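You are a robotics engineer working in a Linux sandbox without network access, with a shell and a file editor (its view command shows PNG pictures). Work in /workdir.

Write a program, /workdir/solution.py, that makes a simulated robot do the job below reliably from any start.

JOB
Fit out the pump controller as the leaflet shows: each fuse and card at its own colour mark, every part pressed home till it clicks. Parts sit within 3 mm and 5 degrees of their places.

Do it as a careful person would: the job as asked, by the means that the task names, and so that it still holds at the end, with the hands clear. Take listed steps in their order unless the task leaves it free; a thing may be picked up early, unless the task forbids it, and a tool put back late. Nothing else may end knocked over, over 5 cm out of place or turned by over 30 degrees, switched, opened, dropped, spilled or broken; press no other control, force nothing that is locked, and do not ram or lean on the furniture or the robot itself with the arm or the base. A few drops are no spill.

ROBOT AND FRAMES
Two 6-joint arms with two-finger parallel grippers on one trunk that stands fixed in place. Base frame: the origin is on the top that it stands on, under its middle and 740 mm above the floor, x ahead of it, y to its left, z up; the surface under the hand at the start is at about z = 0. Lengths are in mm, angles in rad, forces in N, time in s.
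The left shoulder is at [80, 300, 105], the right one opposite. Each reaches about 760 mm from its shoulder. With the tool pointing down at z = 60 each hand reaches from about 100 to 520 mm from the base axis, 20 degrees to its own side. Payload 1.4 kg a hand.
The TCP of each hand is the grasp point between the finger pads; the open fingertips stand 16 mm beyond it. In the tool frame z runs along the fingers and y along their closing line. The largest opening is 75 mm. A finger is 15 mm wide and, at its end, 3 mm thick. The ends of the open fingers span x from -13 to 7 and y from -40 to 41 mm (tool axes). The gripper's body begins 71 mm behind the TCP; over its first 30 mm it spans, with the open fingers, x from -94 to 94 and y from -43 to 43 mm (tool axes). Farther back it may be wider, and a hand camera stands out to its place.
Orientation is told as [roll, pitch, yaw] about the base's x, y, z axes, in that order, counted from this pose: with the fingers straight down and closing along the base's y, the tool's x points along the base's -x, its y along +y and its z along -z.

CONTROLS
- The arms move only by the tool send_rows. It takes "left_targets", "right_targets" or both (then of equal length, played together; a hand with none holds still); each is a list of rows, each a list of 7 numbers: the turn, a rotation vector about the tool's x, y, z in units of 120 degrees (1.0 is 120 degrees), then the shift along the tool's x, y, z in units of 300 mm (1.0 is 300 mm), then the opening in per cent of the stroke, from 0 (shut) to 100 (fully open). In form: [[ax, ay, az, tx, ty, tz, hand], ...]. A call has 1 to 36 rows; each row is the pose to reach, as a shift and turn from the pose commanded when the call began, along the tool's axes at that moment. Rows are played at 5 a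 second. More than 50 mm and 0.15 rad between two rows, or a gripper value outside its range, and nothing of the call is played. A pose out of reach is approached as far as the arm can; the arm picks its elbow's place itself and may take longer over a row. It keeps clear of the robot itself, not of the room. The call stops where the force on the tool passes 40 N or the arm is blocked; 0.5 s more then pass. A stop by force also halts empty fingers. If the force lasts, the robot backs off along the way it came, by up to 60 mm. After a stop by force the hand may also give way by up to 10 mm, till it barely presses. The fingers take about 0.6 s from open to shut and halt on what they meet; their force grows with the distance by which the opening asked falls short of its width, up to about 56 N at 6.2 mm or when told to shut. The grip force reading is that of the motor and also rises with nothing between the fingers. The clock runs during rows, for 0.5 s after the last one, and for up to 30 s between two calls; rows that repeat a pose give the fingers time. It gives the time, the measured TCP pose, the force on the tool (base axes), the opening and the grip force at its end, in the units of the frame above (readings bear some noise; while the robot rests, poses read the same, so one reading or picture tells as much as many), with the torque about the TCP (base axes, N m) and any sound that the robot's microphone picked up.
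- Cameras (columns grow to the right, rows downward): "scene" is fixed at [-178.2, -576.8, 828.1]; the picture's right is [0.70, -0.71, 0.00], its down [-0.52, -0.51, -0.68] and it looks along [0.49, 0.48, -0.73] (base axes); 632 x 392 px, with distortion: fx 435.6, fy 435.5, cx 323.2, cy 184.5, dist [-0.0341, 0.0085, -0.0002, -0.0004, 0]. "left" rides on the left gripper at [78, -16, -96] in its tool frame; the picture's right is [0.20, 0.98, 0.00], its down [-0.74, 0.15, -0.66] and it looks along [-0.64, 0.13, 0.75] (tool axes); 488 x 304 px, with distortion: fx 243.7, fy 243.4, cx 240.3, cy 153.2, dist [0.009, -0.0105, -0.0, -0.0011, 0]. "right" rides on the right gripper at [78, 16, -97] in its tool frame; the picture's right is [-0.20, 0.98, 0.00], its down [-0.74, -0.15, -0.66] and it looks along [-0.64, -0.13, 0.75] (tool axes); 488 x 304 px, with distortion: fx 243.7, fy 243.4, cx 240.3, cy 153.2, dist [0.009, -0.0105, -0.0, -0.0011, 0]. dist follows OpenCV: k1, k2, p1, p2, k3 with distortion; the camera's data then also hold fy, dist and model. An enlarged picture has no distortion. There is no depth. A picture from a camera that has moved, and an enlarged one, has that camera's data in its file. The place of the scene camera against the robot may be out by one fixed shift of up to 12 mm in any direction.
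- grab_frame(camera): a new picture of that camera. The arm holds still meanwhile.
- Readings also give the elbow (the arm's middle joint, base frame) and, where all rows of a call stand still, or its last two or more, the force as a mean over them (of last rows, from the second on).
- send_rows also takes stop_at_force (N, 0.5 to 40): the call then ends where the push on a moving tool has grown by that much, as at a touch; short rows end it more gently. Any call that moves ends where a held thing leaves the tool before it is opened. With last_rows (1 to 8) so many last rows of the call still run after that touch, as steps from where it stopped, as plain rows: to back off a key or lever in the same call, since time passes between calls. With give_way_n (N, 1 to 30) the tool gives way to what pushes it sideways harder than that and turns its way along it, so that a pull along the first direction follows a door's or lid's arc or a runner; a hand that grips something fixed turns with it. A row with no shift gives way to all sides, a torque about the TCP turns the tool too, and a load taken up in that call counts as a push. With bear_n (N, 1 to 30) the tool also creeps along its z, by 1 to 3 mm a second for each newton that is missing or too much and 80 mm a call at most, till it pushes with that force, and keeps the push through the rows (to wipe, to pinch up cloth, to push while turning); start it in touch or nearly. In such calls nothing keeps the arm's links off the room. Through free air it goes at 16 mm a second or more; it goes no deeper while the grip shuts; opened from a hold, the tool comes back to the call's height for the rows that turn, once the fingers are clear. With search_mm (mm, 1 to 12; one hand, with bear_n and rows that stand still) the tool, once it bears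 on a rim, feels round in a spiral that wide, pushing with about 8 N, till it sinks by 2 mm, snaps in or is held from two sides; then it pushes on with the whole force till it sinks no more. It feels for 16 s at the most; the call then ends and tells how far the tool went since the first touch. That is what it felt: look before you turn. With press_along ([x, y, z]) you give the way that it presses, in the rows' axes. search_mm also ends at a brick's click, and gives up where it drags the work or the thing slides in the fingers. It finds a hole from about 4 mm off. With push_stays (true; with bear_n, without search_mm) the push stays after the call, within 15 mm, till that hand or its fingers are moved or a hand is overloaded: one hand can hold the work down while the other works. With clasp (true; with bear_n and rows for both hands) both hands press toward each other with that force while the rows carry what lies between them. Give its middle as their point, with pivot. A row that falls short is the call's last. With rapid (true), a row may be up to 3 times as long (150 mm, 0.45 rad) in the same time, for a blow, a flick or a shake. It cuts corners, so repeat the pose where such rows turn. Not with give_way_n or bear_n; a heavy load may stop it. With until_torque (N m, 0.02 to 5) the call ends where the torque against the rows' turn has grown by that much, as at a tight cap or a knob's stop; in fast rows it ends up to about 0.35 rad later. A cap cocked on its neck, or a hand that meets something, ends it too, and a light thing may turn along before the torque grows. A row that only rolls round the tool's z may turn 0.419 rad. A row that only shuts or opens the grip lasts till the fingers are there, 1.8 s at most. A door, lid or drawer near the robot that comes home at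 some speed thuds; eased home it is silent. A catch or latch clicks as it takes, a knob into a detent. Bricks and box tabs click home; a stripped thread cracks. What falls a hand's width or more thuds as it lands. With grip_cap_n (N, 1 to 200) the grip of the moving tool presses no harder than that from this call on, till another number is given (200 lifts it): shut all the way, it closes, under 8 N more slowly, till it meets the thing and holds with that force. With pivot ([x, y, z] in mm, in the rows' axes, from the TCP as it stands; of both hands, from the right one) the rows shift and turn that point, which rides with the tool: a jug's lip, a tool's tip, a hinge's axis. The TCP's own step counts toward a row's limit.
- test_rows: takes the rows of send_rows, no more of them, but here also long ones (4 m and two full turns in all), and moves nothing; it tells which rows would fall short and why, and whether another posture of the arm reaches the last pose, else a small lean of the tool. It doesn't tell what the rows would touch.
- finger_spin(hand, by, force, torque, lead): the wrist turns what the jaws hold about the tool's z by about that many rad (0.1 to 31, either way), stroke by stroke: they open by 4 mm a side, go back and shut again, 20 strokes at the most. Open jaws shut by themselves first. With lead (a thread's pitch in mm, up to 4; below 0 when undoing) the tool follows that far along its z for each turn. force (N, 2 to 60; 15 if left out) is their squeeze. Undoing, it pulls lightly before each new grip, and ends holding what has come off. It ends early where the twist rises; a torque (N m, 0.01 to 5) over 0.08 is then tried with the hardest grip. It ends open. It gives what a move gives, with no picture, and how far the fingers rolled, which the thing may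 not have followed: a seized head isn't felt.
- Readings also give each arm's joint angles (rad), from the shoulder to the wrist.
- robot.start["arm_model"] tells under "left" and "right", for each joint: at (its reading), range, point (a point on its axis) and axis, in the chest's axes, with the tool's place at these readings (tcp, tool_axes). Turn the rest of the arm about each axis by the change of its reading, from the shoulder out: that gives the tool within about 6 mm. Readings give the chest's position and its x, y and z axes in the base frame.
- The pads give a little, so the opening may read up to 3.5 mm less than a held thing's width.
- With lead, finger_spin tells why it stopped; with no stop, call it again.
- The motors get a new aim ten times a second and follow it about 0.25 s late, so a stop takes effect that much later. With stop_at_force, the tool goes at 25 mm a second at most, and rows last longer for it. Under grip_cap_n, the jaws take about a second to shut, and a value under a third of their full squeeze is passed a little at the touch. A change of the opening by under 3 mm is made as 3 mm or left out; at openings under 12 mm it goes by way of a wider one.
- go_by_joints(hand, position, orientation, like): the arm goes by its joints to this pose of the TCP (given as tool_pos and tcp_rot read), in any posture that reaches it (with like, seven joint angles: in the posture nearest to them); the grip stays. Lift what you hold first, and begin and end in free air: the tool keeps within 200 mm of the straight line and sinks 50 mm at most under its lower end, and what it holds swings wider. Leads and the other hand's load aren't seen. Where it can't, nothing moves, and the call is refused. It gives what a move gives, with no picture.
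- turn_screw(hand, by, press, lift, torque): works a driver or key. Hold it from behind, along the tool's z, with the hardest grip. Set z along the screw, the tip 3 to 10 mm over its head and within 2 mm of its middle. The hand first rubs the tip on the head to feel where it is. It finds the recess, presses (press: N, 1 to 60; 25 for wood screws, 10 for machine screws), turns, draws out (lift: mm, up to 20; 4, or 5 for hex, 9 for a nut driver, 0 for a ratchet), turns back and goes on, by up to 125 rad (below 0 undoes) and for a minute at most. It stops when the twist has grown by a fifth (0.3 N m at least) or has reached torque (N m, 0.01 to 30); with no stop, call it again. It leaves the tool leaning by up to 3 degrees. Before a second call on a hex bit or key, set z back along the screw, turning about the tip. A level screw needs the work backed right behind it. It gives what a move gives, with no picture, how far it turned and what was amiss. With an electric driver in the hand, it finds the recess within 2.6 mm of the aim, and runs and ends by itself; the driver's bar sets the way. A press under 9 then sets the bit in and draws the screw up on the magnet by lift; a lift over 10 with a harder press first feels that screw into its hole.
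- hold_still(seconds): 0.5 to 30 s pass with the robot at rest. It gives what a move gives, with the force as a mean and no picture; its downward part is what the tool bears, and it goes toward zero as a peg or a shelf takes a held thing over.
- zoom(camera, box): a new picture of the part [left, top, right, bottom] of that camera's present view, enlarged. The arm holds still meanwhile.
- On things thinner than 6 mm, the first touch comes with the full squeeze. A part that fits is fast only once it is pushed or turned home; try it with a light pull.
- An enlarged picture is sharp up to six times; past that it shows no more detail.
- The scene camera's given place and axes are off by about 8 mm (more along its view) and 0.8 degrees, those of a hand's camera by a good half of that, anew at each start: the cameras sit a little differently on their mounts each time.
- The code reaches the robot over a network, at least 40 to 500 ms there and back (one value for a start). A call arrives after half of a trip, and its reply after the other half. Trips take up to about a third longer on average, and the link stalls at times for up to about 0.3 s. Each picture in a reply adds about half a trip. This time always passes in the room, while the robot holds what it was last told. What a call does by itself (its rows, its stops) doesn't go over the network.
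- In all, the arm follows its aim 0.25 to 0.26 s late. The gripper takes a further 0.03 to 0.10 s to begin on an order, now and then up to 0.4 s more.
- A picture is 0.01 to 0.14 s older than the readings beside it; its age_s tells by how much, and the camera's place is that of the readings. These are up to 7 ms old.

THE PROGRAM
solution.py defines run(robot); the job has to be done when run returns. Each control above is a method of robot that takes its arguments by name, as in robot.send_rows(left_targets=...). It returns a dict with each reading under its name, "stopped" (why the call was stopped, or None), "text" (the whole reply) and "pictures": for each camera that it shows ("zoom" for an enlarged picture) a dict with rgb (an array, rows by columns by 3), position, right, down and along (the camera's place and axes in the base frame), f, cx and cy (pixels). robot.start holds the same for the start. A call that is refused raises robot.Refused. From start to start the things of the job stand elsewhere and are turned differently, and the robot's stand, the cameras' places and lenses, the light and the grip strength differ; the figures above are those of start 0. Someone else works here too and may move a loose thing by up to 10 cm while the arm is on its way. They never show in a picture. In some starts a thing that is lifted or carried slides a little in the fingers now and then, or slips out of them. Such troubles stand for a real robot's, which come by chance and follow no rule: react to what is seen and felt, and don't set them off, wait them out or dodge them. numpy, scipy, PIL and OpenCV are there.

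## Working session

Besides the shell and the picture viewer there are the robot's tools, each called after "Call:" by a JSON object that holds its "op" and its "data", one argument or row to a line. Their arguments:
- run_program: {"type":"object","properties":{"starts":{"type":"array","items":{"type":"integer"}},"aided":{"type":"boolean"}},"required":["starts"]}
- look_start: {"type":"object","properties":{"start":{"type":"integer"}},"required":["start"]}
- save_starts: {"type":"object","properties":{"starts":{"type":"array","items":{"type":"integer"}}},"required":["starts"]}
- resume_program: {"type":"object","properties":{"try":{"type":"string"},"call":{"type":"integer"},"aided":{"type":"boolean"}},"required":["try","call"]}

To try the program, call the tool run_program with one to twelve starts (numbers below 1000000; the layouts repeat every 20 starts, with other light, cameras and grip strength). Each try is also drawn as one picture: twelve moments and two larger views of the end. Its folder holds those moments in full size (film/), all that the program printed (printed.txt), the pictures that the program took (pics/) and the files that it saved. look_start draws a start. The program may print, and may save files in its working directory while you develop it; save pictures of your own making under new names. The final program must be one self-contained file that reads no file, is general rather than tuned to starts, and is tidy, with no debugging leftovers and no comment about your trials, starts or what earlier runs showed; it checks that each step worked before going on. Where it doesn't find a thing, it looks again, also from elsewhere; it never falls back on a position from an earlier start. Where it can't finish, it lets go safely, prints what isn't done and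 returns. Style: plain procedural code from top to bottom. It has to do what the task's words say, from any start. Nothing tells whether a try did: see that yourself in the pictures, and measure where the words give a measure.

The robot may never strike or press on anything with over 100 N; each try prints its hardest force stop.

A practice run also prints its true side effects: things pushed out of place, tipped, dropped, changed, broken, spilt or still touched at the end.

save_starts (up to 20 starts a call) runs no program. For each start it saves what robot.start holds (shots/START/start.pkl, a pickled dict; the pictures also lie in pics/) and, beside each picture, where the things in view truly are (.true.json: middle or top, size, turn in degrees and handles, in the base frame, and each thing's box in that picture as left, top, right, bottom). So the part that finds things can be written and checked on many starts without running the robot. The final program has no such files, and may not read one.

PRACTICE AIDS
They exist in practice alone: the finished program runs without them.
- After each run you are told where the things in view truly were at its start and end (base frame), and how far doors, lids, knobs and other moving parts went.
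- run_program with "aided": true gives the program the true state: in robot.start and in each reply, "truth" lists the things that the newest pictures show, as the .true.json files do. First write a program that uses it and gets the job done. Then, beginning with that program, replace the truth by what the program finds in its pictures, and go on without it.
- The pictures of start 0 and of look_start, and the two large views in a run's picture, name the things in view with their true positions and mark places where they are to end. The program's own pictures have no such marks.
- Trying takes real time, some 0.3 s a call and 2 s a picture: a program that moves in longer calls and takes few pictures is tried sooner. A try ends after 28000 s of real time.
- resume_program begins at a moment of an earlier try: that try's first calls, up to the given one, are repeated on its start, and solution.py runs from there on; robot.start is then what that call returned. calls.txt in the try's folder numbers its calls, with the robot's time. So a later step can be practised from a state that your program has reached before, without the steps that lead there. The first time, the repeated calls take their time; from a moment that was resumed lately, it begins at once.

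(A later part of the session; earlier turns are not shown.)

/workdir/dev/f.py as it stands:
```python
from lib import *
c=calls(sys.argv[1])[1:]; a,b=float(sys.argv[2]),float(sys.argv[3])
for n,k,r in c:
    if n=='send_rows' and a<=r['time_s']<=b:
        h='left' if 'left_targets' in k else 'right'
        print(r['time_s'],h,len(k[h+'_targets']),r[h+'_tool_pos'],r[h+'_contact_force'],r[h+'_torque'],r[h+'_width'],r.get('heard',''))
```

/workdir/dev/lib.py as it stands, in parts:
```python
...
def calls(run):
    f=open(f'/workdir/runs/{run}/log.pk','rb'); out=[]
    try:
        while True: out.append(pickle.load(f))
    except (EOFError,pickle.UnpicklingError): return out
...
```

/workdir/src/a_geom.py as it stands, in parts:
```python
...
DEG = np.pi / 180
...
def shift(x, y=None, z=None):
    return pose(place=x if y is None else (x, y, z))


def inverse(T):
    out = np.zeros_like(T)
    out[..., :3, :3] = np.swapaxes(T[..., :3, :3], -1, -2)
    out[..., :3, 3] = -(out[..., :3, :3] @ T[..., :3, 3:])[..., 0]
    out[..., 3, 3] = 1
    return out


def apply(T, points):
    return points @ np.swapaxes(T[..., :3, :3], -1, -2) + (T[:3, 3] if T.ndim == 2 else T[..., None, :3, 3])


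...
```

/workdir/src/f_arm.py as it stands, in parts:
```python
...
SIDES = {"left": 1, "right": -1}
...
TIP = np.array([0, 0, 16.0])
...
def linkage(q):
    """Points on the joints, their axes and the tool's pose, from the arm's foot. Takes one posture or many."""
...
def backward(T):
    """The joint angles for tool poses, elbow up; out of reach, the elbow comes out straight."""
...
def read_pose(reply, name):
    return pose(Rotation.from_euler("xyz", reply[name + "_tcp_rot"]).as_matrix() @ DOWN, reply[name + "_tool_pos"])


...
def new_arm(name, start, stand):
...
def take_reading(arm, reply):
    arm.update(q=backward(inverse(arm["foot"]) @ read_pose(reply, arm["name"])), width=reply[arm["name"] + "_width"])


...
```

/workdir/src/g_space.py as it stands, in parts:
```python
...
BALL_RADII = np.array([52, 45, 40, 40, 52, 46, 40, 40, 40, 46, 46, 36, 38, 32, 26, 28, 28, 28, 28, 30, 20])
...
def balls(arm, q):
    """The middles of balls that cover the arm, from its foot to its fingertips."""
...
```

```bash
cd /workdir; cat src/e_find.py; cat dev/lib.py dev/sh.py
```

```text
# ---------------------------------------------------------------- finding a part's pose in a picture

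CELLS, MARGIN, SPINS = 24, 7, 24
COARSE = 2.0, 1.5, 1.0, 0.8, 0.5, 0.3
TEMPLATES = {}


def sphere(count):
    z = (np.arange(count) + 0.5) * 2 / count - 1
    angle = np.arange(count) * np.pi * (3 - 5 ** 0.5)
    return np.c_[np.sqrt(1 - z * z) * np.cos(angle), np.sqrt(1 - z * z) * np.sin(angle), z]


def facing(direction):
    """Axes whose z runs along a direction."""
    x = unit(np.cross(EY if abs(direction[1]) < 0.9 else EX, direction))
    return np.array([x, np.cross(direction, x), direction]).T


def pooled(image, factor):
    return cv2.resize(image, None, fx=1 / factor, fy=1 / factor, interpolation=cv2.INTER_AREA).reshape(
        image.shape[0] // factor, image.shape[1] // factor, -1)


def templates(name):
    """A part's colours and edge directions on a coarse grid, as seen from all round."""
    model = MODELS[name]
    colours = list(dict.fromkeys(model["colour"]))
    kind = name.split()[-1]
    if kind not in TEMPLATES:
        cell, fine = np.linalg.norm(model["size"]) / (CELLS - 1), CELLS * 2
        view = dict(f=600 / cell, c=np.full(2, (fine - 1) / 2), rgb=np.zeros((fine, fine)), up=-EZ)
        pixels, turns, maps = pixel_grid(view, 1) - 0.5, [facing(d).T for d in sphere(220)], []
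        for R in turns:
            scene = [(model, pose(R, 300 * EZ - R @ model["middle"]))]
            seen = cast(view, scene, pixels)["colour"].reshape(fine, fine, 1)
            line = outline(dict(view, f=view["f"] * 4, c=view["c"] * 4 + 1.5, rgb=np.zeros((fine * 4, fine * 4))), scene, 0, 3)
            edges = np.zeros((CELLS, CELLS, 4), np.float32)
            u, v = (line["pixels"] // 8).astype(int).T
            way = np.round(np.arctan2(line["across"][:, 1], line["across"][:, 0]) / (np.pi / 4)).astype(int) % 4
            np.add.at(edges, (v, u, way), 0.4)
            maps.append(np.dstack([pooled((seen == colours).astype(np.float32), 2), np.minimum(edges, 1)]).ravel())
        TEMPLATES[kind] = cell, np.array(turns), np.array(maps, np.float16)
    return colours, *TEMPLATES[kind]


def evidence(view, colours):
    """For each pixel of the halved picture: how much better these colours fit than what is known to be there."""
    return np.stack([odds(view["tone"], view["known"], colour) * view["open"] for colour in colours], -1).astype(np.float32)


def rough_poses(view, name, place, count):
    """The poses near a place at which a part's templates fit best; half of them lie flat on a face."""
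    colours, cell, turns, maps = templates(name)
    model, camera = MODELS[name], view["camera"]
    centre = apply(inverse(camera), place)
    distance, side = np.linalg.norm(centre), CELLS + 2 * MARGIN
    K = np.array([[view["f"], 0, view["c"][0]], [0, view["f"], view["c"][1]], [0, 0, 1]])
    step = cell / 3 / distance
    patch = np.array([[step, 0, -step * (side * 3 - 1) / 2], [0, step, -step * (side * 3 - 1) / 2], [0, 0, 1]])
    blur = max(0.3, 0.4 * step * view["f"])
    image = cv2.GaussianBlur(np.sqrt(view["image"] + 0.02), (0, 0), blur)
    votes = [cv2.GaussianBlur(layer, (0, 0), blur / 2) for layer in cv2.split(evidence(view, colours))]
    halve = np.array([[0.5, 0, -0.25], [0, 0.5, -0.25], [0, 0, 1]])
    maps, scores, shifts, frames = maps.astype(np.float32), [], [], []
    for spin in np.arange(SPINS) * 2 * np.pi / SPINS:
        axes = facing(centre / distance) @ turn(spin * EZ)

        def warped(layer, to_layer, border):
            return cv2.warpPerspective(layer, to_layer @ axes @ patch, (side * 3, side * 3),
                                       flags=cv2.WARP_INVERSE_MAP | cv2.INTER_LINEAR, borderMode=border)

        small = warped(image, K, cv2.BORDER_REPLICATE)
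        gx, gy = cv2.Sobel(small, -1, 1, 0) / 8, cv2.Sobel(small, -1, 0, 1) / 8
        along, skew, total = (gx * gx - gy * gy).sum(2), (2 * gx * gy).sum(2), (gx * gx + gy * gy).sum(2)
        edges = np.maximum(np.dstack([along, skew, -along, -skew]), 0) / (total + 0.02 ** 2)[..., None]
        edges = 2.5 * (pooled(cv2.dilate(edges, np.ones((3, 3))), 3) - 0.25)
        edges *= pooled(warped(view["open"], halve @ K, cv2.BORDER_CONSTANT), 3)
        features = np.dstack([pooled(warped(layer, halve @ K, cv2.BORDER_CONSTANT), 3) for layer in votes] + [edges])
        windows = np.lib.stride_tricks.sliding_window_view(features, (CELLS, CELLS, features.shape[2]))
        score = maps @ windows.reshape((2 * MARGIN + 1) ** 2, -1).T
        scores.append(score.max(1))
        shifts.append(score.argmax(1))
        frames.append(camera[:3, :3] @ axes)
    scores, shifts = np.ravel(scores), np.ravel(shifts)
    rotations = (np.array(frames)[:, None] @ turns).reshape(-1, 3, 3)
    flat = np.abs(rotations[:, 2]).max(1) > np.cos(13 * DEG)
    chosen, found = [], []
    for n in range(count):
        free = np.ones(len(scores), bool) if n % 2 else flat.copy()
        for R in chosen:
            for twin in model["twins"]:
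                free &= np.einsum("nij,ij->n", rotations, R @ twin[:3, :3]) < 1 + 2 * np.cos(25 * DEG)
        best = np.where(free, scores, -1e9).argmax()
        row, column = divmod(shifts[best], 2 * MARGIN + 1)
        ray = frames[best // len(turns)] @ ((column - MARGIN) * cell, (row - MARGIN) * cell, distance)
        chosen.append(rotations[best])
        found.append((scores[best] * cell ** 2, pose(rotations[best], camera[:3, 3] + ray - rotations[best] @ model["middle"])))
    return found


def information(angle, distance):
    return np.diag([1 / (angle * DEG) ** 2] * 3 + [1 / distance ** 2] * 3)


def shots_of(views, model, T):
    """The views as shots for fitting a part, each with the known boxes that lie near the part in the picture."""
    shots = []
    for view in views:
        centre = apply(inverse(view["camera"]) @ T, model["middle"])
        others = []
        for other, local in placed(view["things"], view["camera"]):
            middles = apply(local, (other["lo"] + other["hi"]) / 2)
            off = np.linalg.norm(np.cross(middles, unit(centre)), axis=1) - np.linalg.norm(other["hi"] - other["lo"], axis=1) / 2
            keep = off < np.linalg.norm(model["size"]) / 2 + 15
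            if keep.any():
                others.append(({key: other[key][keep] for key in ("lo", "hi", "corners", "colour")}, local))
        shots.append((view, view["camera"], others))
    return shots


def appraise(shots, model, T):
    """How well a pose explains the pictures: in all, and on average over its faces and its edges."""
    score, faces, edges = 0.0, [np.zeros(1)], [np.zeros(1)]
    for view, camera, others in shots:
        local = inverse(camera) @ T
        scene = [(model, local)] + others
        flat = project(view, apply(local, model["corners"].reshape(-1, 3))) / 2
        low, high = np.maximum(flat.min(0), 0).astype(int), np.minimum(flat.max(0) + 1, view["known"].shape[::-1]).astype(int)
        if (high <= low).any():
            continue
        stride = int(np.sqrt(np.prod(high - low) / 1500)) + 1
        rows, columns = (grid.ravel() for grid in np.mgrid[low[1]:high[1]:stride, low[0]:high[0]:stride])
        hit = cast(view, scene, np.c_[columns, rows] * 2 + 0.5)
        own = (hit["thing"] == 0) & (view["open"][rows, columns] > 0)
        rows, columns = rows[own], columns[own]
        faces.append(odds(view["tone"][rows, columns], view["known"][rows, columns], hit["colour"][own]))
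        scale = view["f"] / np.linalg.norm(apply(local, model["middle"]))
        line = outline(view, scene, 0, 2 + scale / 2)
        score += faces[-1].sum() * (2 * stride) ** 2
        if len(line["pixels"]):
            offset, clear = match_edges(view, line, 2 + int(scale / 3))
            edges.append(clear * np.exp(-0.5 * (offset / (0.8 + 0.15 * scale)) ** 2))
            score += (edges[-1] - 0.2).sum() * (2 + scale / 2) * (6 + 6 * scale)
    return dict(score=score, colour=np.concatenate(faces).mean(), support=np.concatenate(edges).mean())


def ground(points):
    """The height of the kit's top under points."""
    tops = GROUND
    inside = ((points[:, None, :2] > tops["lo"][:, :2]) & (points[:, None, :2] < tops["hi"][:, :2])).all(2)
    return (inside * tops["hi"][:, 2]).max(1)


def lowered(model, T, eye):
    """The pose slid along the line of sight till the part rests on the kit."""
    way = unit(apply(T, model["middle"]) - eye)
    for _ in range(2):
        points = apply(T, model["skin"])
        T = shift(way * np.clip(np.sort(points[:, 2] - ground(points))[2], -12, 40) / max(-way[2], 0.3)) @ T
    return T


def refine(views, model, T, reaches=(0.8, 0.5, 0.3)):
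    """A lying part's pose fitted to the edges that the views show within so many mm, with its worth in square mm."""
    shots = shots_of(views, model, T)
    scales = np.array([view["f"] / np.linalg.norm(apply(T, model["middle"]) - view["camera"][:3, 3]) for view in views])
    for stage in np.array_split(reaches, len(reaches) // 3):
        prior = information(8, 4)
        prior[3:, 3:] += np.outer(T[2, :3], T[2, :3]) / 2.0 ** 2
        fit = fit_edges(shots, model, T, prior, np.int32(2 + scales[0] * stage), model["middle"], spacing=3 + scales[0])
        T = fit["T"]
    fit.update(appraise(shots, model, T))
    return dict(fit, worth=fit["score"] / np.sum(scales ** 2) * plausibility(model, T))


def plausibility(model, T):
    """Parts mostly rest flat on the kit or stand in their holders, and seldom lie on their heads."""
    if any(kind == model["kind"] and max(np.divide(gap(T, shift(top)), (2.5, 5))) < 1 for kind, top, _ in HOLDERS):
        return 1.1
    points = apply(T, model["skin"])
    clearance = np.sort(points[:, 2] - ground(points))[2]
    return 1 - 0.12 * (T[2, 2] < -0.7) - 0.05 * (np.abs(T[2, :3]).max() < 0.94) - np.clip(0.03 * (abs(clearance) - 2), 0, 0.12)


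def ranked(model, fits):
    """The fits that differ from one another, the best first."""
    kept = []
    for fit in sorted(fits, key=lambda each: -each["worth"]):
        if all(gap(fit["T"] @ twin, other["T"])[1] > 20 for other in kept for twin in model["twins"]):
            kept.append(fit)
    return kept


def identify(views, name, place, count=6):
    """The best fitting poses of a part near a place, the best first."""
    model, eye = MODELS[name], views[0]["camera"][:3, 3]
    fits = [refine(views, model, lowered(model, T, eye), COARSE) for _, T in rough_poses(views[0], name, place, count)]
    fits += [refine(views, model, shift(top)) for kind, top, _ in HOLDERS if kind == model["kind"] and np.linalg.norm((place - top)[:2]) < 25]
    return ranked(model, fits)


def weigh(views, name, place, known):
    """A part's possible poses in the light of the newest view and of those before it, the best first."""
    model = MODELS[name]

    def judge(T):
        joint = refine(views[::-1], model, T, COARSE if len(views) > 1 else COARSE[3:])
        alone = [refine([view], model, joint["T"]) for view in views]
        means = {key: np.mean([fit[key] for fit in alone]) for key in ("worth", "colour", "support")}
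        return dict(joint, **means, newest=alone[-1])

    fits = ranked(model, [judge(T) for T in known + [fit["T"] for fit in identify(views[-1:], name, place)[:4]]])
    return ranked(model, fits + [judge(fits[0]["T"] @ twist) for twist in model["mistakes"]])


def edge_maps(view, blur):
    """For six directions: how clearly an edge runs across that direction within so many pixels."""
    image = cv2.GaussianBlur(np.sqrt(view["image"] + 0.02), (0, 0), 0.5 + blur / 5)
    gx, gy = cv2.Sobel(image, -1, 1, 0) / 8, cv2.Sobel(image, -1, 0, 1) / 8
    along, skew, total = (gx * gx - gy * gy).sum(2), (2 * gx * gy).sum(2), (gx * gx + gy * gy).sum(2)
    total += (0.03 / (1 + blur / 5)) ** 2
    maps = [np.maximum(along * math.cos(k * np.pi / 3) + skew * math.sin(k * np.pi / 3), 0) / total for k in range(6)]
    return np.array([cv2.GaussianBlur(cv2.dilate(layer, np.ones((int(blur / 2) * 2 + 1,) * 2)), (0, 0), blur / 2) for layer in maps])


def scan(shot, model, anchor, doubt, count):
    """Try many poses within the doubt round a pose; the few that lay the part's outline and colours best on the picture."""
    view, camera, others = shot
    local, middle, chance = inverse(camera) @ anchor, model["middle"], np.random.default_rng(0)
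    scale, prior = view["f"] / np.linalg.norm(apply(local, middle)), np.linalg.inv(doubt)
    colours = np.unique(model["colour"])
    votes, best = evidence(view, colours), np.zeros((1, 6))
    for tries, stride, blur in ((3000, 100, 1.1), (1500, 0.8, 0.7), (1500, 0.4, 0.45), (1000, 0.2, 0.3), (1000, 0.1, 0.2)):
        now = nudge(local, best[0], middle)
        line = outline(view, [(model, now)] + others, 0, 2 + scale / 2)
        line = some(line, chance.permutation(len(line["points"]))[:160])
        pixels = project(view, apply(now, middle + chance.uniform(-0.5, 0.5, (120, 3)) * model["size"]))
        hit = cast(view, [(model, now)] + others, pixels)
        own, n = hit["thing"] == 0, len(line["points"])
        if n < 5 or not own.any():
            break
        faces = apply(inverse(now), (np.c_[(pixels - view["c"]) / view["f"], np.ones(len(pixels))] * hit["depth"][:, None])[own])
        way = np.round(np.arctan2(line["across"][:, 1], line["across"][:, 0]) * 6 / np.pi).astype(int) % 6
        rows = edge_rows(view, now, line, middle) / (stride * scale)
        root = np.linalg.cholesky(np.linalg.inv(prior * (0.7 if stride > 1 else 2) + rows.T @ rows / n * 3))
        steps = np.r_[best, best[chance.integers(len(best), size=tries)] + chance.normal(size=(tries, 6)) @ root.T]
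        turns = np.float32(local[:3, :3] @ Rotation.from_rotvec(steps[:, :3]).as_matrix())
        seen = np.float32(np.r_[line["points"], faces] - middle) @ turns.transpose(0, 2, 1) + np.float32(apply(local, middle + steps[:, 3:]))[:, None]
        u, v = np.moveaxis(np.clip(project(view, seen) + 0.5, 0, np.array(votes.shape[1::-1]) * 2 - 1).astype(int), -1, 0)
        edges = (edge_maps(view, 1 + blur * scale)[way, v[:, :n], u[:, :n]] - 0.3) * view["open"][v[:, :n] // 2, u[:, :n] // 2]
        hues = votes[v[:, n:] // 2, u[:, n:] // 2, np.searchsorted(colours, hit["colour"][own])]
        score = edges.mean(1) + 0.1 * hues.mean(1) - 0.003 * (steps @ prior * steps).sum(1)
        best = steps[np.argsort(-score)[:40]]
    found = []
    for step in best:
        if len(found) < count and all((step - other) @ prior @ (step - other) > 0.25 for other in found):
            found.append(step)
    return [nudge(anchor, step, middle) for step in found]


def track(view, model, T, doubt):
    """A part's pose in a picture, given its last known pose and the doubt in that (a covariance in the part's axes)."""
    shots, prior, middle, fits = shots_of([view], model, T), np.linalg.inv(doubt), model["middle"], []
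    sight = middle - apply(inverse(T), view["camera"][:3, 3])
    reaches = [int(2 + view["f"] / np.linalg.norm(sight) * reach) for reach in (0.6, 0.5, 0.4, 0.3, 0.2, 0.2)]
    for guess in scan(shots[0], model, T, doubt, 3) + [T]:
        fit = fit_edges(shots, model, guess, prior * 2, reaches, middle, T, reaches[1])
        fits.append(dict(fit, **appraise(shots, model, fit["T"])))
    fit = max(fits, key=lambda each: each["score"])
    flaws = np.linalg.inv(information(20 / np.linalg.norm(model["size"]), 0.12))
    flaws[3:, 3:] += np.outer(sight, sight) * (0.22 / np.linalg.norm(model["size"])) ** 2
    trust = np.linalg.inv(4 * np.eye(6) + fit["info"] @ flaws)
    doubt = np.linalg.inv(prior + trust @ fit["info"])
    step = doubt @ trust @ (fit["info"] + 2 * prior) @ departure(T, fit["T"], middle)
    return dict(fit, seen=fit["T"], T=nudge(T, step, middle), doubt=doubt)
import sys,glob,os
os.environ["OPENBLAS_NUM_THREADS"]="1"
sys.path.insert(0,'/workdir/dev')
from base import sheet
for f in sorted(glob.glob('/workdir/src/*.py')): exec(compile(open(f).read(),f,'exec'))
if 'run' not in dir(): run=None
exec(open('/workdir/dev/hooks.py').read())
def load(f): return pickle.load(open(f,'rb'))
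def calls(run):
    f=open(f'/workdir/runs/{run}/log.pk','rb'); out=[]
    try:
        while True: out.append(pickle.load(f))
    except (EOFError,pickle.UnpicklingError): return out
def fat(s,extra=[]):
    v=dict(s); v['image']=cv2.GaussianBlur(s['rgb'].astype(np.float32)/255,(0,0),0.7)*np.float32(s['gain'])
    v['robot']=[(dict(m,colour=m['colour']*0+HIDDEN,corners=m['lo'][:,None]+CORNERS*(m['hi']-m['lo'])[:,None]),T) for m,T in s['robot']]
    v['things']=[(KIT,np.eye(4))]+v['robot']+extra; background(v,v['things']); return v
def draw(view,things,S=1,others=[]):
    im=cv2.resize(view['rgb'],None,fx=S,fy=S,interpolation=cv2.INTER_CUBIC); sc=placed(list(things)+list(others),view['camera'])
    for i in range(len(things)):
        for u,v in outline(view,sc,i,2)['pixels']: cv2.circle(im,(int((u+.5)*S),int((v+.5)*S)),0,(255,255,0) if i%2==0 else (255,0,255))
    return im
def myname(n):
    for k in MODELS:
        if all(w in n for w in k.split()): return k
def crop(view,model,T,size=240,overlay=True,pad=1.15):
    loc=inverse(view['camera'])@T; c=apply(loc,model['middle']); u=project(view,c); r=np.linalg.norm(model['size'])/2*view['f']/np.linalg.norm(c)*pad
    k=size/(2*r); M=np.array([[k,0,size/2-k*u[0]],[0,k,size/2-k*u[1]]])
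    im=cv2.warpAffine(view['rgb'],M,(size,size),flags=cv2.INTER_CUBIC)
    im=np.uint8(255*np.clip(im/255*1.15,0,1)**0.8)
    if overlay:
        for p in outline(view,[(model,loc)],0,max(2,5/k))['pixels']:
            a=M@np.r_[p,1]; cv2.circle(im,(int(a[0]+.5),int(a[1]+.5)),0,(255,255,0))
    return im
import sys,glob,cv2,numpy as np
# sh.py out run:n run:n ...  (snaps if there, else raw pics)
ims=[]
for a in sys.argv[1:]:
    run,ns=a.split(':')
    for n in ns.split(','):
        raw=n.endswith('r'); n=int(n.rstrip('r'))
        f=([] if raw else sorted(glob.glob(f'/workdir/runs/{run}/snaps/{n:03d}_*'))) or sorted(glob.glob(f'/workdir/runs/{run}/pics/*zoom*.png'))[n-1:n]
        im=cv2.resize(cv2.imread(f[0]),(488,304)); im=np.uint8(255*(im/255)**.8); cv2.putText(im,f'{run[-2:]} {n}',(4,14),0,.5,(0,255,255),1); ims.append(im)
c=3 if len(ims)>4 else 2
while len(ims)%c: ims.append(ims[0]*0)
cv2.imwrite('/workdir/v/s.png',np.vstack([np.hstack(ims[i:i+c]) for i in range(0,len(ims),c)]))
```

```bash
cd /workdir; python dev/sh.py 015_start31:73,74,82r 015_start26:104,105 015_start28:53; grep "land\|PUSH" runs/015_start31/notes.txt | awk '$2>350 && $2<420' | cut -c1-110; cd dev; python f.py 015_start31 229 236; python f.py 015_start31 353 363
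```

```text
 183  355.9 p70 land [-0.21 -1.34  3.98] 1.36
 184  357.9 p70 land [0.32 0.01 1.39] 0.33
 185  360.7 p70 PUSH yellow fuse 0 False [ 2.69  0.26 -0.08  1.25  0.95  4.57] [0. 0.]
 193  370.1 p73 land [0.19 0.99 1.03] 1.02
 194  372.1 p73 land [-0.04 -0.34  0.71] 0.34
 195  374.9 p73 PUSH yellow fuse 1 False [2.42 0.81 0.22 1.15 0.63 3.83] [0. 0.]
 203  384.1 p76 land [-0.71 -1.29  1.06] 1.49
 204  386.0 p76 land [-0.32 -0.83  0.56] 0.90
 205  388.0 p76 land [ 0.27 -1.   -0.  ] 1.03
 206  390.0 p76 land [ 0.33 -0.81  0.49] 0.88
 207  391.9 p76 land [ 0.73 -0.11 -0.19] 0.74
 208  394.7 p76 PUSH yellow fuse 2 False [2.76 0.31 0.11 1.75 0.83 3.83] [-0.11 -0.67]
 217  405.5 p79 land [-0.43 -0.05  0.73] 0.45
 218  408.2 p79 PUSH yellow fuse 3 False [2.22 0.47 0.22 1.32 1.22 4.1 ] [ 0.12 -0.36]
 226  417.7 p82 land [0.78 0.28 0.21] 0.85
 227  419.7 p82 land [-0.54 -1.75  0.26] 1.83
231.3 right 6 [380.7, -113.7, 63.2] [1.3, 0.5, 0.2] [0.01, 0.04, -0.03] 25.0 
234.1 right 10 [379.8, -113.8, 54.8] [2.9, 0.4, 16.0] [-0.15, 0.04, -0.01] 25.0 
235.5 right 5 [379.7, -114.0, 56.0] [-0.7, -0.8, 0.1] [-0.08, 0.1, 0.03] 25.0 
353.2 right 7 [221.6, -164.8, 133.6] [2.0, -1.2, 2.0] [0.0, 0.02, 0.07] 0.0 
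355.9 left 6 [333.8, -152.6, 67.4] [-2.4, 3.2, -0.8] [-0.03, 0.02, 0.01] 3.9 
357.9 left 6 [334.3, -151.4, 64.8] [0.3, -0.5, 0.8] [0.05, 0.02, 0.03] 3.9 
360.7 left 10 [332.7, -151.7, 60.4] [-0.3, 1.9, 15.0] [0.19, 0.11, -0.04] 3.9 
361.8 left 5 [331.7, -149.9, 63.3] [-2.0, 2.2, -0.9] [0.06, 0.01, -0.01] 3.9 
```

View /workdir/v/s.png

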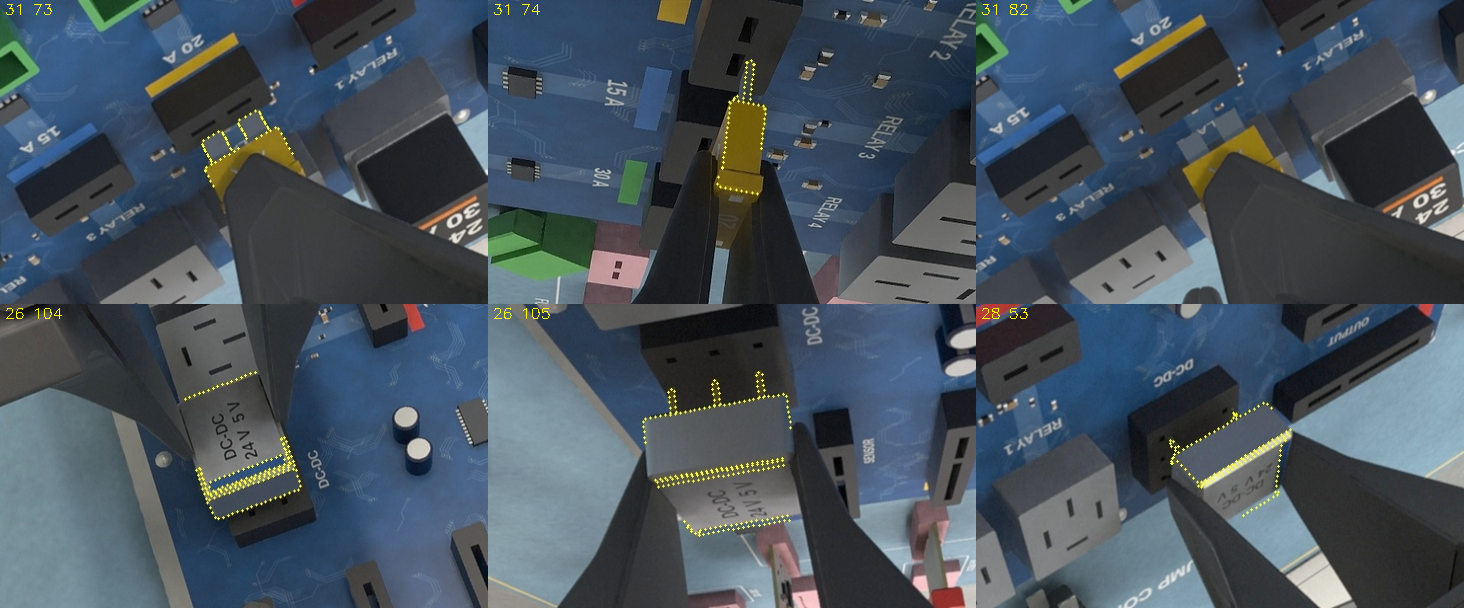

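```bash
cd /workdir/dev; cat > pu.py <<'E'
from lib import *
import sys
for run in sys.argv[1:]:
    c=calls(run)[1:]
    S=[(n,k,r) for n,k,r in c if n=='send_rows']
    for i,(n,k,r) in enumerate(S):
        if 'bear_n' in k and 'bear_n' not in S[i-1][1]:
            h='left' if 'left_targets' in k else 'right'
            a=np.array(S[i-1][2][h+'_tool_pos']); b=np.array(r[h+'_tool_pos']); j=i+1
            while j<len(S)-1 and 'bear_n' in S[j][1]: j+=1
            e=np.array(S[j][2][h+'_tool_pos'])
            rad=a[:2]-(60,300*SIDES[h]); R=np.linalg.norm(rad); rad/=R; M=np.array([[rad[0],rad[1],0],[-rad[1],rad[0],0],[0,0,1]])
            print(run[-2:],'%5.0f'%r['time_s'],h[0],'w%2.0f r%3.0f'%(r[h+'_width'],R),np.round(M@(b-a),1),np.round(M@(e-a),1),np.round(M@r[h+'_contact_force'],0),r.get('heard','')[:5],S[j][2].get('heard','')[:5])
E
python pu.py 015_start2{0,2,4,6,8} 015_start3{1,2,7}
```

```text
20   301 l w19 r381 [-1.3  0.2 -9.3] [-1.1 -0.  -8.1] [ 3. -2. 18.] snap 
22   264 l w13 r277 [  0.2  -0.1 -10.2] [ 0.  -0.2 -8.3] [-2. -2. 21.] snap 
24   282 r w25 r327 [-0.2  0.1 -7.7] [-0.7 -0.  -7.1] [ 2. -2. 12.]  
24   297 r w25 r327 [-0.3  0.2 -7.4] [-0.7 -0.4 -6.5] [ 2. -2. 12.]  
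24   313 r w25 r327 [-1.1 -0.3 -8.3] [-1.1 -0.3 -8.3] [-0. -1. 14.]  
24   331 r w25 r326 [  0.    0.4 -12.8] [ -0.1   0.2 -12.1] [-1. -2. 15.] snap 
24   393 r w63 r362 [-1.4  1.1 -1.9] [-3.8  0.1  1.6] [ 1.  0. 20.]  
24   408 r w63 r362 [ -0.6   0.4 -11.6] [ -0.7   0.3 -10. ] [ 3. -0. 17.] snap 
26   395 r w24 r489 [-1.8  1.7 -6.3] [-2.1  1.5 -4.3] [-3. -2. 17.]  
26   407 r w24 r489 [-0.6  0.5 -2.5] [-3.9  0.5  0.6] [-2. -2. 16.]  
26   419 r w24 r488 [-1.4  2.5 -9.7] [-1.2  2.5 -8.1] [-2. -1. 15.]  
26   435 r w24 r489 [14.3  1.3 -3. ] [12.9  2.3 -0.1] [-2. -1. 14.]  
26   449 r w24 r488 [-1.2  0.6 -5.7] [-1.2  0.1 -3.5] [-6. -3. 16.]  
26   464 r w24 r488 [-0.6  0.3 -7.9] [-0.2  0.1 -6.6] [-4. -3. 16.]  
26   481 r w24 r488 [-1.1  0.9 -6.3] [-1.3  1.  -3.4] [-6. -3. 17.]  
28   229 l w31 r456 [-0.9 -1.1 -2.5] [-2.7 -0.5  1.5] [-1.  0. 17.]  
28   244 l w31 r456 [-0.4 -0.9 -2.3] [-2.5  0.2  1. ] [ 0.  1. 16.]  
28   258 l w31 r457 [ 0.2 -1.2 -8.9] [ 0.2  0.8 -6.5] [-0.  1. 15.] snap 
28   382 l w13 r422 [ -0.4  -1.3 -10.7] [-0.6 -1.  -8.2] [ 1. -1. 16.] snap 
28   531 r w11 r457 [-0.2  2.4 -9.6] [-0.6  1.3 -7.4] [-1. -0. 16.] snap 
31   234 r w25 r371 [-0.8  0.4 -8.4] [-1.   0.2 -7.2] [ 3. -1. 16.]  
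31   254 r w25 r370 [ -0.1   1.1 -10.4] [-0.3  1.  -8.9] [ 2.  0. 17.]  
31   274 r w25 r372 [ -1.1   1.1 -14. ] [ -1.5   0.3 -12.9] [-0. -1. 13.] snap 
31   361 l w 4 r528 [-0.6 -1.5 -4.4] [-2.6 -1.4 -1.5] [-2.  1. 15.]  
31   375 l w 4 r529 [-1.  -0.8 -4.3] [-1.5 -0.   0.2] [-3.  0. 14.]  
31   395 l w 4 r529 [-1.8 -1.7 -3.5] [-2.2 -0.6  1.1] [-4.  0. 15.]  
31   408 l w 4 r528 [-0.4 -1.1 -4.1] [-1.   1.   0.3] [-3. -0. 15.]  
31   424 l w 4 r528 [-0.4 -0.5 -3.7] [-1.1  0.3  0.8] [-5.  1. 15.]  
31   436 l w 4 r530 [11.2 -1.8 -8.9] [11.5 -1.1 -8.4] [-3. -1.  1.]  
31   495 r w 4 r309 [-0.6 -0.  -9.2] [-0.7 -0.4 -7.3] [ 0.  1. 20.] snap 
32   251 r w11 r485 [ -1.1   1.9 -11. ] [-1.4  1.5 -8. ] [-0.  0. 14.] snap 
32   327 r w11 r464 [ -1.3   1.2 -10.4] [-1.3  0.7 -7.9] [ 0.  1. 16.] snap 
32   364 r w 4 r336 [  0.2   0.4 -10.3] [ 0.  -0.3 -7.1] [-1.  2. 18.] snap 
32   411 r w25 r401 [-0.7  1.2 -9.1] [-1.   0.9 -6.2] [ 1. -2. 16.]  
32   424 r w25 r401 [ -0.4   1.6 -10.2] [-0.7  0.6 -7.6] [ 2. -1. 16.]  
32   444 r w25 r402 [ -1.5   1.8 -11.8] [-1.8  0.9 -8.8] [ 2. -1. 17.]  
32   456 r w25 r400 [  0.5   1.8 -14.6] [  0.2   0.2 -12.8] [ 1. -1. 14.] snap 
37   209 r w 4 r301 [ -0.   -0.1 -10.1] [-0.5 -0.1 -7.7] [-1.  2. 20.] snap 
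```

```bash
cd /workdir; grep " fix " runs/015_start31/notes.txt | awk '$2>340 && $2<435' | cut -c6-110 | sed 's/  */ /g'; echo; grep " fix " runs/015_start26/notes.txt | awk '$2>372 && $2<475' | cut -c6-110| sed 's/  */ /g' | head -16
```

```text
 345.7 p66 fix left True 0.64 764 4.21 [ 0.06 -0. -0.18] [-1.07 -0.45 -0.46]
 349.7 p68 fix left False 0.27 765 1.36 [-0.05 -0.02 0.04] [-0. 0.16 0.13]
 349.7 p69 fix left True 0.59 544 0.98 [ 0.01 -0.09 0.03] [1.66 0.48 0.27]
 353.2 p70 fix right True 0.59 494 14.06 [-0.23 0.42 0.18] [-0.07 0.76 -0.42]
 366.9 p72 fix left True 0.64 771 1.95 [ 0.07 0.09 -0.04] [-1.25 -0.26 -0.64]
 366.9 p73 fix right True 0.60 485 4.59 [-0.07 -0.03 -0.04] [ 0.01 -0.12 0.14]
 380.8 p75 fix left True 0.65 801 1.60 [0.02 0.04 0.08] [ 0.49 0.43 -0.37]
 380.8 p76 fix right True 0.60 493 3.84 [ 0.01 -0.01 0.02] [-0.05 0.17 0.08]
 402.1 p78 fix left True 0.63 766 1.03 [-0.05 0.04 -0.03] [-0.05 -0.15 0.44]
 402.1 p79 fix right True 0.60 491 3.52 [-0.02 0.05 -0.01] [-0.13 -0.11 -0.15]
 414.4 p81 fix left True 0.65 797 0.99 [ 0.04 0.01 -0.05] [-0.56 -0.22 -0.16]
 414.4 p82 fix right True 0.60 479 3.42 [-0.02 0.01 -0. ] [ 0. -0.01 -0.02]
 430.3 p84 fix left True 0.66 765 1.04 [ 0.01 -0.01 -0.04] [-0.2 -0.2 -0.16]
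 430.3 p85 fix right True 0.59 484 3.38 [-0.01 0.02 -0. ] [ 0.02 -0.03 -0.02]

 377.4 p97 fix right True 0.64 484 3.94 [-0.2 0.19 -0.19] [ 0.99 -1.19 -0.04]
 380.8 p99 fix right True 0.65 472 1.32 [-0.04 0.03 -0. ] [ 0.4 -0.42 -0.21]
 384.4 p100 fix left True 0.64 231 10.05 [ 0.24 -0.02 -0. ] [-0.81 0.11 0.01]
 399.9 p102 fix right False 0.26 482 1.07 [0. 0.03 0.06] [-0.24 0.17 0.15]
 399.9 p103 fix right True 0.60 463 0.82 [-0.04 -0.04 0.03] [-1.03 0.7 0.15]
 399.9 p104 fix left True 0.66 240 5.36 [ 0.01 -0.04 -0.01] [-0.23 -0.45 0.3 ]
 412.2 p106 fix right True 0.64 481 1.57 [ 0.04 0.03 -0.07] [ 0.74 -0.64 -0.05]
 412.2 p107 fix left True 0.68 256 4.55 [ 0.07 -0.04 0.02] [ 0.01 -0.04 0.1 ]
 425.9 p109 fix right True 0.63 477 1.22 [-0.04 0. 0.02] [-0.54 0.41 -0.2 ]
 425.9 p110 fix left True 0.68 242 4.03 [ 0.04 -0.02 0.01] [-0.02 -0.07 0.08]
 440.0 p112 fix right True 0.64 478 1.08 [-0.02 0.02 0.01] [0.2 0.08 0.21]
 440.0 p113 fix left True 0.69 254 3.78 [ 0.03 -0.01 0.01] [-0.02 -0.02 0.06]
 455.2 p115 fix right True 0.64 488 1.11 [0. 0. 0.01] [-0.31 0.06 -0.42]
 455.2 p116 fix left True 0.70 260 3.54 [ 0.03 -0.01 0.01] [-0.02 0.07 0.05]
 470.2 p118 fix right True 0.65 474 1.13 [-0. 0.03 -0.03] [ 0.24 -0.19 0.05]
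 470.2 p119 fix left True 0.68 254 3.41 [ 0.02 -0.01 0.01] [-0.01 -0.01 0.06]
```

```bash
cd /workdir/dev; cat > bl.py <<'E'
from lib import *
import re
runs=[os.path.basename(p) for p in sorted(glob.glob('/workdir/runs/015_start*'))]
data=[]
for run in runs:
    c=calls(run); fixes={}
    for l in open(f'/workdir/runs/{run}/notes.txt'):
        m=re.match(r' *(\d+) +([\d.]+) p\d+ fix (\w+) True ([\d.]+) (\d+) ([\d.]+) \[(.*)\] \[(.*)\]',l)
        if m and int(m[5])>300: fixes[int(m[1])]=(m[3],np.r_[np.array(m[7].split(),float)*DEG,np.array(m[8].split(),float)])
        elif ' fix ' in l and 'True' in l: fixes[int(l.split()[0])]=(l.split()[4],None)
    for h in SIDES:
        foot=shift(60,300*SIDES[h],0); seq=[]
        for i,x in enumerate(c[1:],1):
            n,k,r=x
            if h+'_tool_pos' in r: q=backward(inverse(foot)@read_pose(r,h))
            seq.append((q,fixes[i][1] if i in fixes and fixes[i][0]==h else 0))
        data.append(seq)
def build(b):
    A,Y=[],[]
    for seq in data:
        true=seq[0][0].copy(); last=None
        for q,f in seq:
            true=np.clip(true,q-b/2,q+b/2)
            if f is None: last=None
            elif not np.isscalar(f):
                s=(true-q)/(b/2)
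                if last is not None and np.abs(q-last[0]).max()<0.2:
                    p,ax,T=linkage(q); J=np.c_[ax,np.cross(ax,apply(T,TIP)-p)].T
                    w=np.r_[[200]*3,[1]*3][:,None]
                    A.append(w*J*(s-last[1])); Y.append(-f*w[:,0])
                last=q,s
    return np.concatenate(A),np.concatenate(Y)
for b in (0.02,0.05,0.1,0.15,0.2,0.3,0.45):
    A,Y=build(b*DEG); x=np.linalg.lstsq(A,Y,rcond=None)[0]
    print(b,len(Y)//6,np.round(2*x/DEG,3),Y.reshape(-1,6).std(0),(Y-A@x).reshape(-1,6).std(0))
E
python bl.py
```

```text
0.02 73 [0.05 0.   0.01 0.01 0.03 0.02] [0.15 0.13 0.17 0.48 0.36 0.28] [0.14 0.14 0.17 0.44 0.34 0.28]
0.05 73 [0.05 0.01 0.01 0.02 0.04 0.02] [0.15 0.13 0.17 0.48 0.36 0.28] [0.14 0.14 0.17 0.42 0.34 0.28]
0.1 73 [0.06 0.   0.   0.01 0.04 0.02] [0.15 0.13 0.17 0.48 0.36 0.28] [0.14 0.14 0.16 0.42 0.33 0.28]
0.15 73 [0.07 0.   0.   0.01 0.04 0.01] [0.15 0.13 0.17 0.48 0.36 0.28] [0.14 0.14 0.16 0.41 0.33 0.28]
0.2 73 [ 0.08  0.   -0.    0.01  0.03  0.01] [0.15 0.13 0.17 0.48 0.36 0.28] [0.14 0.14 0.16 0.4  0.33 0.28]
0.3 73 [ 0.08  0.   -0.    0.01  0.03  0.01] [0.15 0.13 0.17 0.48 0.36 0.28] [0.14 0.13 0.16 0.41 0.33 0.28]
0.45 73 [ 0.1   0.   -0.    0.01  0.03  0.01] [0.15 0.13 0.17 0.48 0.36 0.28] [0.14 0.13 0.16 0.4  0.32 0.28]
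```

```bash
cd /workdir/dev; cat > bl2.py <<'E'
from lib import *
import re,sys
run,h,a,b=sys.argv[1],sys.argv[2],float(sys.argv[3]),float(sys.argv[4])
c=calls(run); fixes={}
for l in open(f'/workdir/runs/{run}/notes.txt'):
    m=re.match(r' *(\d+) +([\d.]+) p\d+ fix (\w+) True ([\d.]+) (\d+) ([\d.]+) \[(.*)\] \[(.*)\]',l)
    if m and m[3]==h: fixes[int(m[1])]=np.array(m[8].split(),float)
foot=shift(60,300*SIDES[h],0); q0=None; cum=0; out=''
for i,(n,k,r) in enumerate(c[1:],1):
    if h+'_tool_pos' in r: q=backward(inverse(foot)@read_pose(r,h)); t=r['time_s']; F=np.array(r[h+'_contact_force'])
    if a<=t<=b:
        tan=np.array([-np.sin(q[0]),np.cos(q[0]),0])
        if q0 is None: q0=q
        if h+'_targets' in k: out+=' %.2f(%.1f)%s'%((q[0]-q0[0])/DEG,F@tan,'P' if 'bear_n' in k else '')
        if i in fixes: cum-=fixes[i]@tan; print(out,' => true-read tangential %.2f'%cum); out=''
E
python bl2.py 015_start31 left 345 431; python bl2.py 015_start26 right 377 471
```

```text
 0.00(0.5)  => true-read tangential 1.14
 -0.52(0.3) -0.32(0.7)  => true-read tangential -0.51
 -0.26(-0.2) -0.19(-0.0) 0.05(0.8)P 0.08(-0.4) 0.10(-0.6) -0.49(-0.3) -0.59(0.5)  => true-read tangential 0.68
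 -0.53(0.4) -0.56(-0.7) -0.42(0.2)P -0.25(-0.5) -0.29(0.2) -0.21(-0.5) -0.32(0.3)  => true-read tangential 0.03
 -0.45(-0.5) -0.43(0.2) -0.29(0.1) -0.29(0.3) -0.21(0.1) 0.02(0.4)P 0.22(0.5) 0.15(-0.2) 0.09(-0.1) -0.12(-0.0) -0.11(0.4)  => true-read tangential 0.16
 -0.20(0.5) -0.10(0.0)P 0.21(0.8) 0.06(-0.7) -0.08(1.1) -0.20(0.3)  => true-read tangential 0.75
 -0.19(-0.5) -0.42(0.6) -0.40(-0.2) -0.26(0.9)P -0.08(-0.6) -0.10(-0.1) -0.15(0.0) -0.14(0.8)  => true-read tangential 1.02
 0.00(-0.0)  => true-read tangential 1.54
 -0.17(0.6) -0.22(0.6)  => true-read tangential 2.12
 -0.39(0.3) -0.47(0.3) -0.30(-0.9) -0.40(0.7) -0.72(-2.2)P -0.86(0.0) -0.90(-0.1) -0.39(0.3) -0.38(0.0)  => true-read tangential 0.90
 -0.27(-0.4) -0.21(-0.7) -0.34(-2.4)P -0.49(-0.4) -0.47(0.0) -0.66(-0.4) -0.81(0.3)  => true-read tangential 1.88
 -1.15(0.3) -1.14(0.2) -1.35(-1.6)P -1.54(1.0) -1.31(0.6) -1.34(0.2) -1.32(1.1) -1.25(-0.4)  => true-read tangential 1.21
 -1.12(-0.6) -0.88(-0.1) -0.89(0.1) -1.16(-1.5)P -1.32(0.6) -1.35(-0.9) -1.37(0.1) -1.38(0.0)  => true-read tangential 1.29
 -1.43(-1.1) -1.37(-0.5) -1.27(-0.1) -1.51(-3.2)P -1.68(-1.0) -1.68(0.6) -1.63(0.2) -1.76(0.9) -1.66(-0.9)  => true-read tangential 1.03
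 -1.50(-0.6) -1.48(-1.4) -1.45(-0.6) -1.84(-3.0)P -1.97(0.8) -1.71(-0.2) -1.78(0.7) -1.80(-0.4) -1.85(0.6)  => true-read tangential 1.34
```

```bash
cd /workdir/dev; cat > oor.py <<'E'
from lib import *
for run in [os.path.basename(p) for p in sorted(glob.glob('/workdir/runs/015_start*'))]:
    c=calls(run)
    for n,k,r in c[1:]:
        for key in r:
            if 'out of reach' in key:
                h=key.split()[0]; q=backward(inverse(shift(60,300*SIDES[h],0))@read_pose(r,h))
                print(run[-2:],r['time_s'],h,q,r[h+'_joint angles'],r[h+'_tool_pos'],str(r[key])[:100])
print(c[0]['arm_model']['left'])
E
python oor.py | cut -c1-1200
```

```text
22 367.9 left [ 0.55 -1.4   1.74  1.76  0.53 -0.65] [-0.552, 0.168, 0.0, 1.986, 1.522, 1.045, 0.649] [258.6, 296.9, 122.6] row 4 (row 4: joint 4 at its end (1 is at the shoulder); short by 15.0 mm and 0.122 rad)
24 282.0 right [-0.   -1.32  1.58  1.33  0.01  1.56] [-0.003, 0.253, 0.0, 1.82, 1.091, 1.585, 1.559] [383.8, -259.4, 54.2] row 5 (row 5: the arm would meet the robot's body; short by 0.0 mm and 0.0 rad)
24 297.2 right [-0.01 -1.32  1.58  1.33  0.    1.55] [-0.01, 0.257, 0.0, 1.819, 1.093, 1.573, 1.55] [383.8, -259.5, 54.6] row 5 (row 5: the arm would meet the robot's body; short by 0.0 mm and 0.0 rad)
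24 299.0 right [-0.01 -1.32  1.59  1.32  0.    1.55] [-0.012, 0.246, 0.0, 1.829, 1.084, 1.571, 1.548] [383.5, -260.2, 55.5] row 3 (row 3: the arm would meet the other arm; short by 4.0 mm and 0.0 rad)
24 312.6 right [-0.02 -1.33  1.6   1.31 -0.01  1.54] [-0.016, 0.241, 0.0, 1.841, 1.066, 1.562, 1.539] [383.4, -259.9, 53.9] row 6 (row 6: the arm would meet the robot's body; short by 0.0 mm and 0.0 rad)
24 314.2 right [-0.02 -1.33  1.6   1.31 -0.01  1.54] [-0.016, 0.241, 0.0, 1.841, 1.066, 1.562, 1.539] [383.4, -259.9, 53.9] row 2 (row 2: the arm would meet the other arm; short by 4.0 mm and 0.0 rad)
24 330.9 right [-0.02 -1.34  1.63  1.28 -0.01  1.54] [-0.017, 0.236, 0.0, 1.864, 1.04, 1.562, 1.541] [383.3, -260.0, 50.1] row 8 (row 8: the arm would meet the robot's body; short by 0.0 mm and 0.0 rad)
37 358.4 right [ 1.57 -0.9   0.82  1.28 -0.02  1.38] [1.573, 0.675, 0.0, 1.061, 1.035, 1.555, 1.381] [13.1, 215.5, 103.6] row 5 (row 5: the arm would meet the other arm; short by 8.0 mm and 0.087 rad)
37 443.1 left [-0.62 -1.39  1.5   1.5   0.18  0.71] [0.62, 0.18, 0.0, 1.745, 1.257, 1.391, -0.707] [282.8, 139.1, 94.8] row 6 (row 6: the arm would meet the other arm; short by 8.0 mm and 0.052 rad)
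37 444.6 left [-0.62 -1.39  1.51  1.49  0.18  0.7 ] [0.62, 0.183, 0.0, 1.749, 1.253, 1.389, -0.703] [282.3, 139.0, 93.3] row 1 (row 1: the arm would meet the other arm; short by 5.0 mm and 0.0 rad)
37 445.4 left [-0.62 -1.39  1.51  1.49  0.18  0.7 ] [0.62, 0.183, 0.0, 1.749, 1.253, 1.389, -0.703] [282.3, 139.0, 93.4] row 1 (row 1: the arm would meet the other arm; short by 6.0 mm and 0.0 rad)
37 446.2 left [-0.62 -1.39  1.51  1.49  0.18  0.7 ] [0.62, 0.183, 0.0, 1.749, 1.253, 1.389, -0.703] [282.4, 139.0, 93.3] row 1 (row 1: the arm would meet the other arm; short by 5.0 mm and 0.0 rad)
37 447.1 left [-0.62 -1.39  1.51  1.49  0.18  0.7 ] [0.62, 0.183, 0.0, 1.749, 1.253, 1.389, -0.703] [282.3, 139.0, 93.3] row 1 (row 1: the arm would meet the other arm; short by 6.0 mm and 0.0 rad)
37 447.9 left [-0.62 -1.39  1.51  1.49  0.18  0.7 ] [0.62, 0.183, 0.0, 1.749, 1.253, 1.389, -0.703] [282.3, 139.0, 93.3] row 1 (row 1: the arm would meet the other arm; short by 6.0 mm and 0.0 rad)
{'at': [0.00681, 0.44855, 0.0, 1.34809, 1.3645, 1.56975, 0.00646], 'range': [[-2.58309, 3.01942], [-1.53589, 2.05949], [0.0, 0.0], [0.03491, 3.05433], [-1.53589, 1.53589], [0.03491, 3.10669], [-2.05949, 2.05949]], 'point': [[60.0, 300.0, -40.9], [80.0, 299.8, 0.0], [80.0, 299.8, 0.0], [194.5, 299.1, 237.9], [446.7, 297.3, 241.5], [484.7, 297.1, 166.8], [444.6, 297.3, 132.3]], 'axis': [[0.0, 0.0, -1.0], [0.0069, 1.0, 0.0], [0.0, 0.0, 0.0], [0.0069, 1.0, 0.0], [0.0069, 1.0, 0.0], [0.9998, -0.0069, -0.0195], [0.0195, 0.0009, 0.9998]], 'slides': [False, False, False, False, False, False, False], 'tcp': [398.0, 297.2, 2.1], 'tool_axes': [[-0.9998, 0.0004, 0.0195], [0.0003, 1.0, -0.0009], [-0.0195, -0.0009, -0.9998]]}
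```

```bash
cd /workdir/dev; cat > oor.py <<'E'
from lib import *
rows=[]
for run in [os.path.basename(p) for p in sorted(glob.glob('/workdir/runs/01[2-9]_start*'))]:
    if not os.path.exists(f'/workdir/runs/{run}/log.pk'): continue
    c=calls(run)
    arms={h:new_arm(h,c[0],np.eye(4)) for h in SIDES}
    for n,k,r in c[1:]:
        if n!='send_rows': continue
        for a in arms.values(): take_reading(a,r)
        h='left' if 'left_targets' in k else 'right'; o='right' if h=='left' else 'left'
        ev=any('out of reach' in key and ('meet' in r[key]) for key in r)
        G=np.linalg.norm(balls(arms[h],arms[h]['q'])[:,None]-balls(arms[o],arms[o]['q'])[None],axis=-1)-BALL_RADII[:,None]-BALL_RADII
        rows.append((run[:3]+run[-2:],r['time_s'],ev,G))
seen=set()
for run,t,ev,G in rows:
    if ev and (run,int(t/40)) not in seen:
        seen.add((run,int(t/40))); idx=np.argsort(G.ravel())[:5]; print(run,t,[(int(i//21),int(i%21),int(G.ravel()[i])) for i in idx])
ok=np.array([np.minimum(G,G.T) for _,_,ev,G in rows if not ev]).min(0)
print(np.clip(ok[2:,2:],-99,99).astype(int))
E
python oor.py
```

```text
01317 49.6 [(16, 15, 2), (12, 15, 25), (10, 10, 25), (16, 12, 31), (16, 17, 35)]
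01318 340.0 [(11, 13, -22), (12, 13, -21), (10, 13, -10), (15, 13, -1), (7, 9, 10)]
01318 360.0 [(12, 13, -23), (11, 13, -22), (10, 13, -9), (15, 13, -4), (7, 9, 8)]
01318 400.2 [(12, 13, -25), (11, 13, -21), (15, 13, -9), (10, 13, -5), (7, 9, 6)]
01318 445.7 [(12, 13, -25), (11, 13, -21), (15, 13, -9), (10, 13, -5), (7, 9, 6)]
01327 68.1 [(10, 18, 25), (9, 10, 34), (10, 16, 35), (10, 12, 40), (16, 16, 41)]
01338 41.0 [(10, 13, 11), (9, 13, 49), (11, 13, 55), (16, 20, 57), (10, 14, 61)]
013t5 334.4 [(16, 18, 3), (15, 18, 16), (12, 18, 16), (10, 10, 17), (16, 19, 21)]
013t7 329.1 [(16, 16, 11), (10, 10, 18), (16, 15, 22), (12, 16, 24), (15, 16, 24)]
013t8 338.0 [(15, 16, 10), (16, 15, 18), (10, 10, 23), (15, 15, 23), (12, 16, 27)]
01524 282.0 [(18, 20, 6), (3, 10, 21), (2, 10, 24), (18, 19, 26), (19, 20, 36)]
01524 330.9 [(18, 20, 5), (3, 10, 24), (2, 10, 25), (18, 19, 26), (14, 20, 34)]
01537 358.4 [(15, 2, 11), (17, 2, 17), (10, 3, 26), (12, 2, 29), (19, 2, 32)]
01537 443.1 [(14, 16, 15), (18, 16, 19), (13, 16, 21), (18, 19, 22), (18, 18, 23)]
[[ 99  99  99  99  99  99  99  83  23  45  28  66  55  -3  32  12  55  30  46]
 [ 99  99  99  99  99  99  99  66  21  63  59  45  47  44  77  47  84  83  99]
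 [ 99  99  99  99  99  99  99  62  46  95  99  63  85  99  99  99  99  99  99]
 [ 99  99  99  99  99  99  99  70  91  99  99  99  99  99  99  99  99  99  99]
 [ 99  99  99  99  99  99  88  31  63  99  99  99  99  99  99  99  99  99  99]
 [ 99  99  99  99  99  99  71   6  32  65  70  99  99  71  78  98  89  99  99]
 [ 99  99  99  99  88  71  77  16  28  43  38  85  88  30  45  74  74  87  99]
 [ 83  66  62  70  31   6  16  49  40  43  28  47  72  11  25  70  70  71  76]
 [ 23  21  46  91  63  32  28  40  47  45  32 -10  34   9   9  54  31  37  48]
 [ 45  63  95  99  99  65  43  43  45  60  31 -22  22   4  12  54  29  21  33]
 [ 28  59  99  99  99  70  38  28  32  31  40 -27  18  16  15  41  15  24  31]
 [ 66  45  63  99  99  99  85  47 -10 -22 -27  18  40 -25  -4  21   0  20  21]
 [ 55  47  85  99  99  99  88  72  34  22  18  40  64   8  17  38  19  37  27]
 [ -3  44  99  99  99  71  30  11   9   4  16 -25   8  13  25  29  12  24  24]
 [ 32  77  99  99  99  78  45  25   9  12  15  -4  17  25  17  16   1   8  14]
 [ 12  47  99  99  99  98  74  70  54  54  41  21  38  29  16  16  23  12   8]
 [ 55  84  99  99  99  89  74  70  31  29  15   0  19  12   1  23  22   5   5]
 [ 30  83  99  99  99  99  87  71  37  21  24  20  37  24   8  12   5 -20 -31]
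 [ 46  99  99  99  99  99  99  76  48  33  31  21  27  24  14   8   5 -31 -29]]
```

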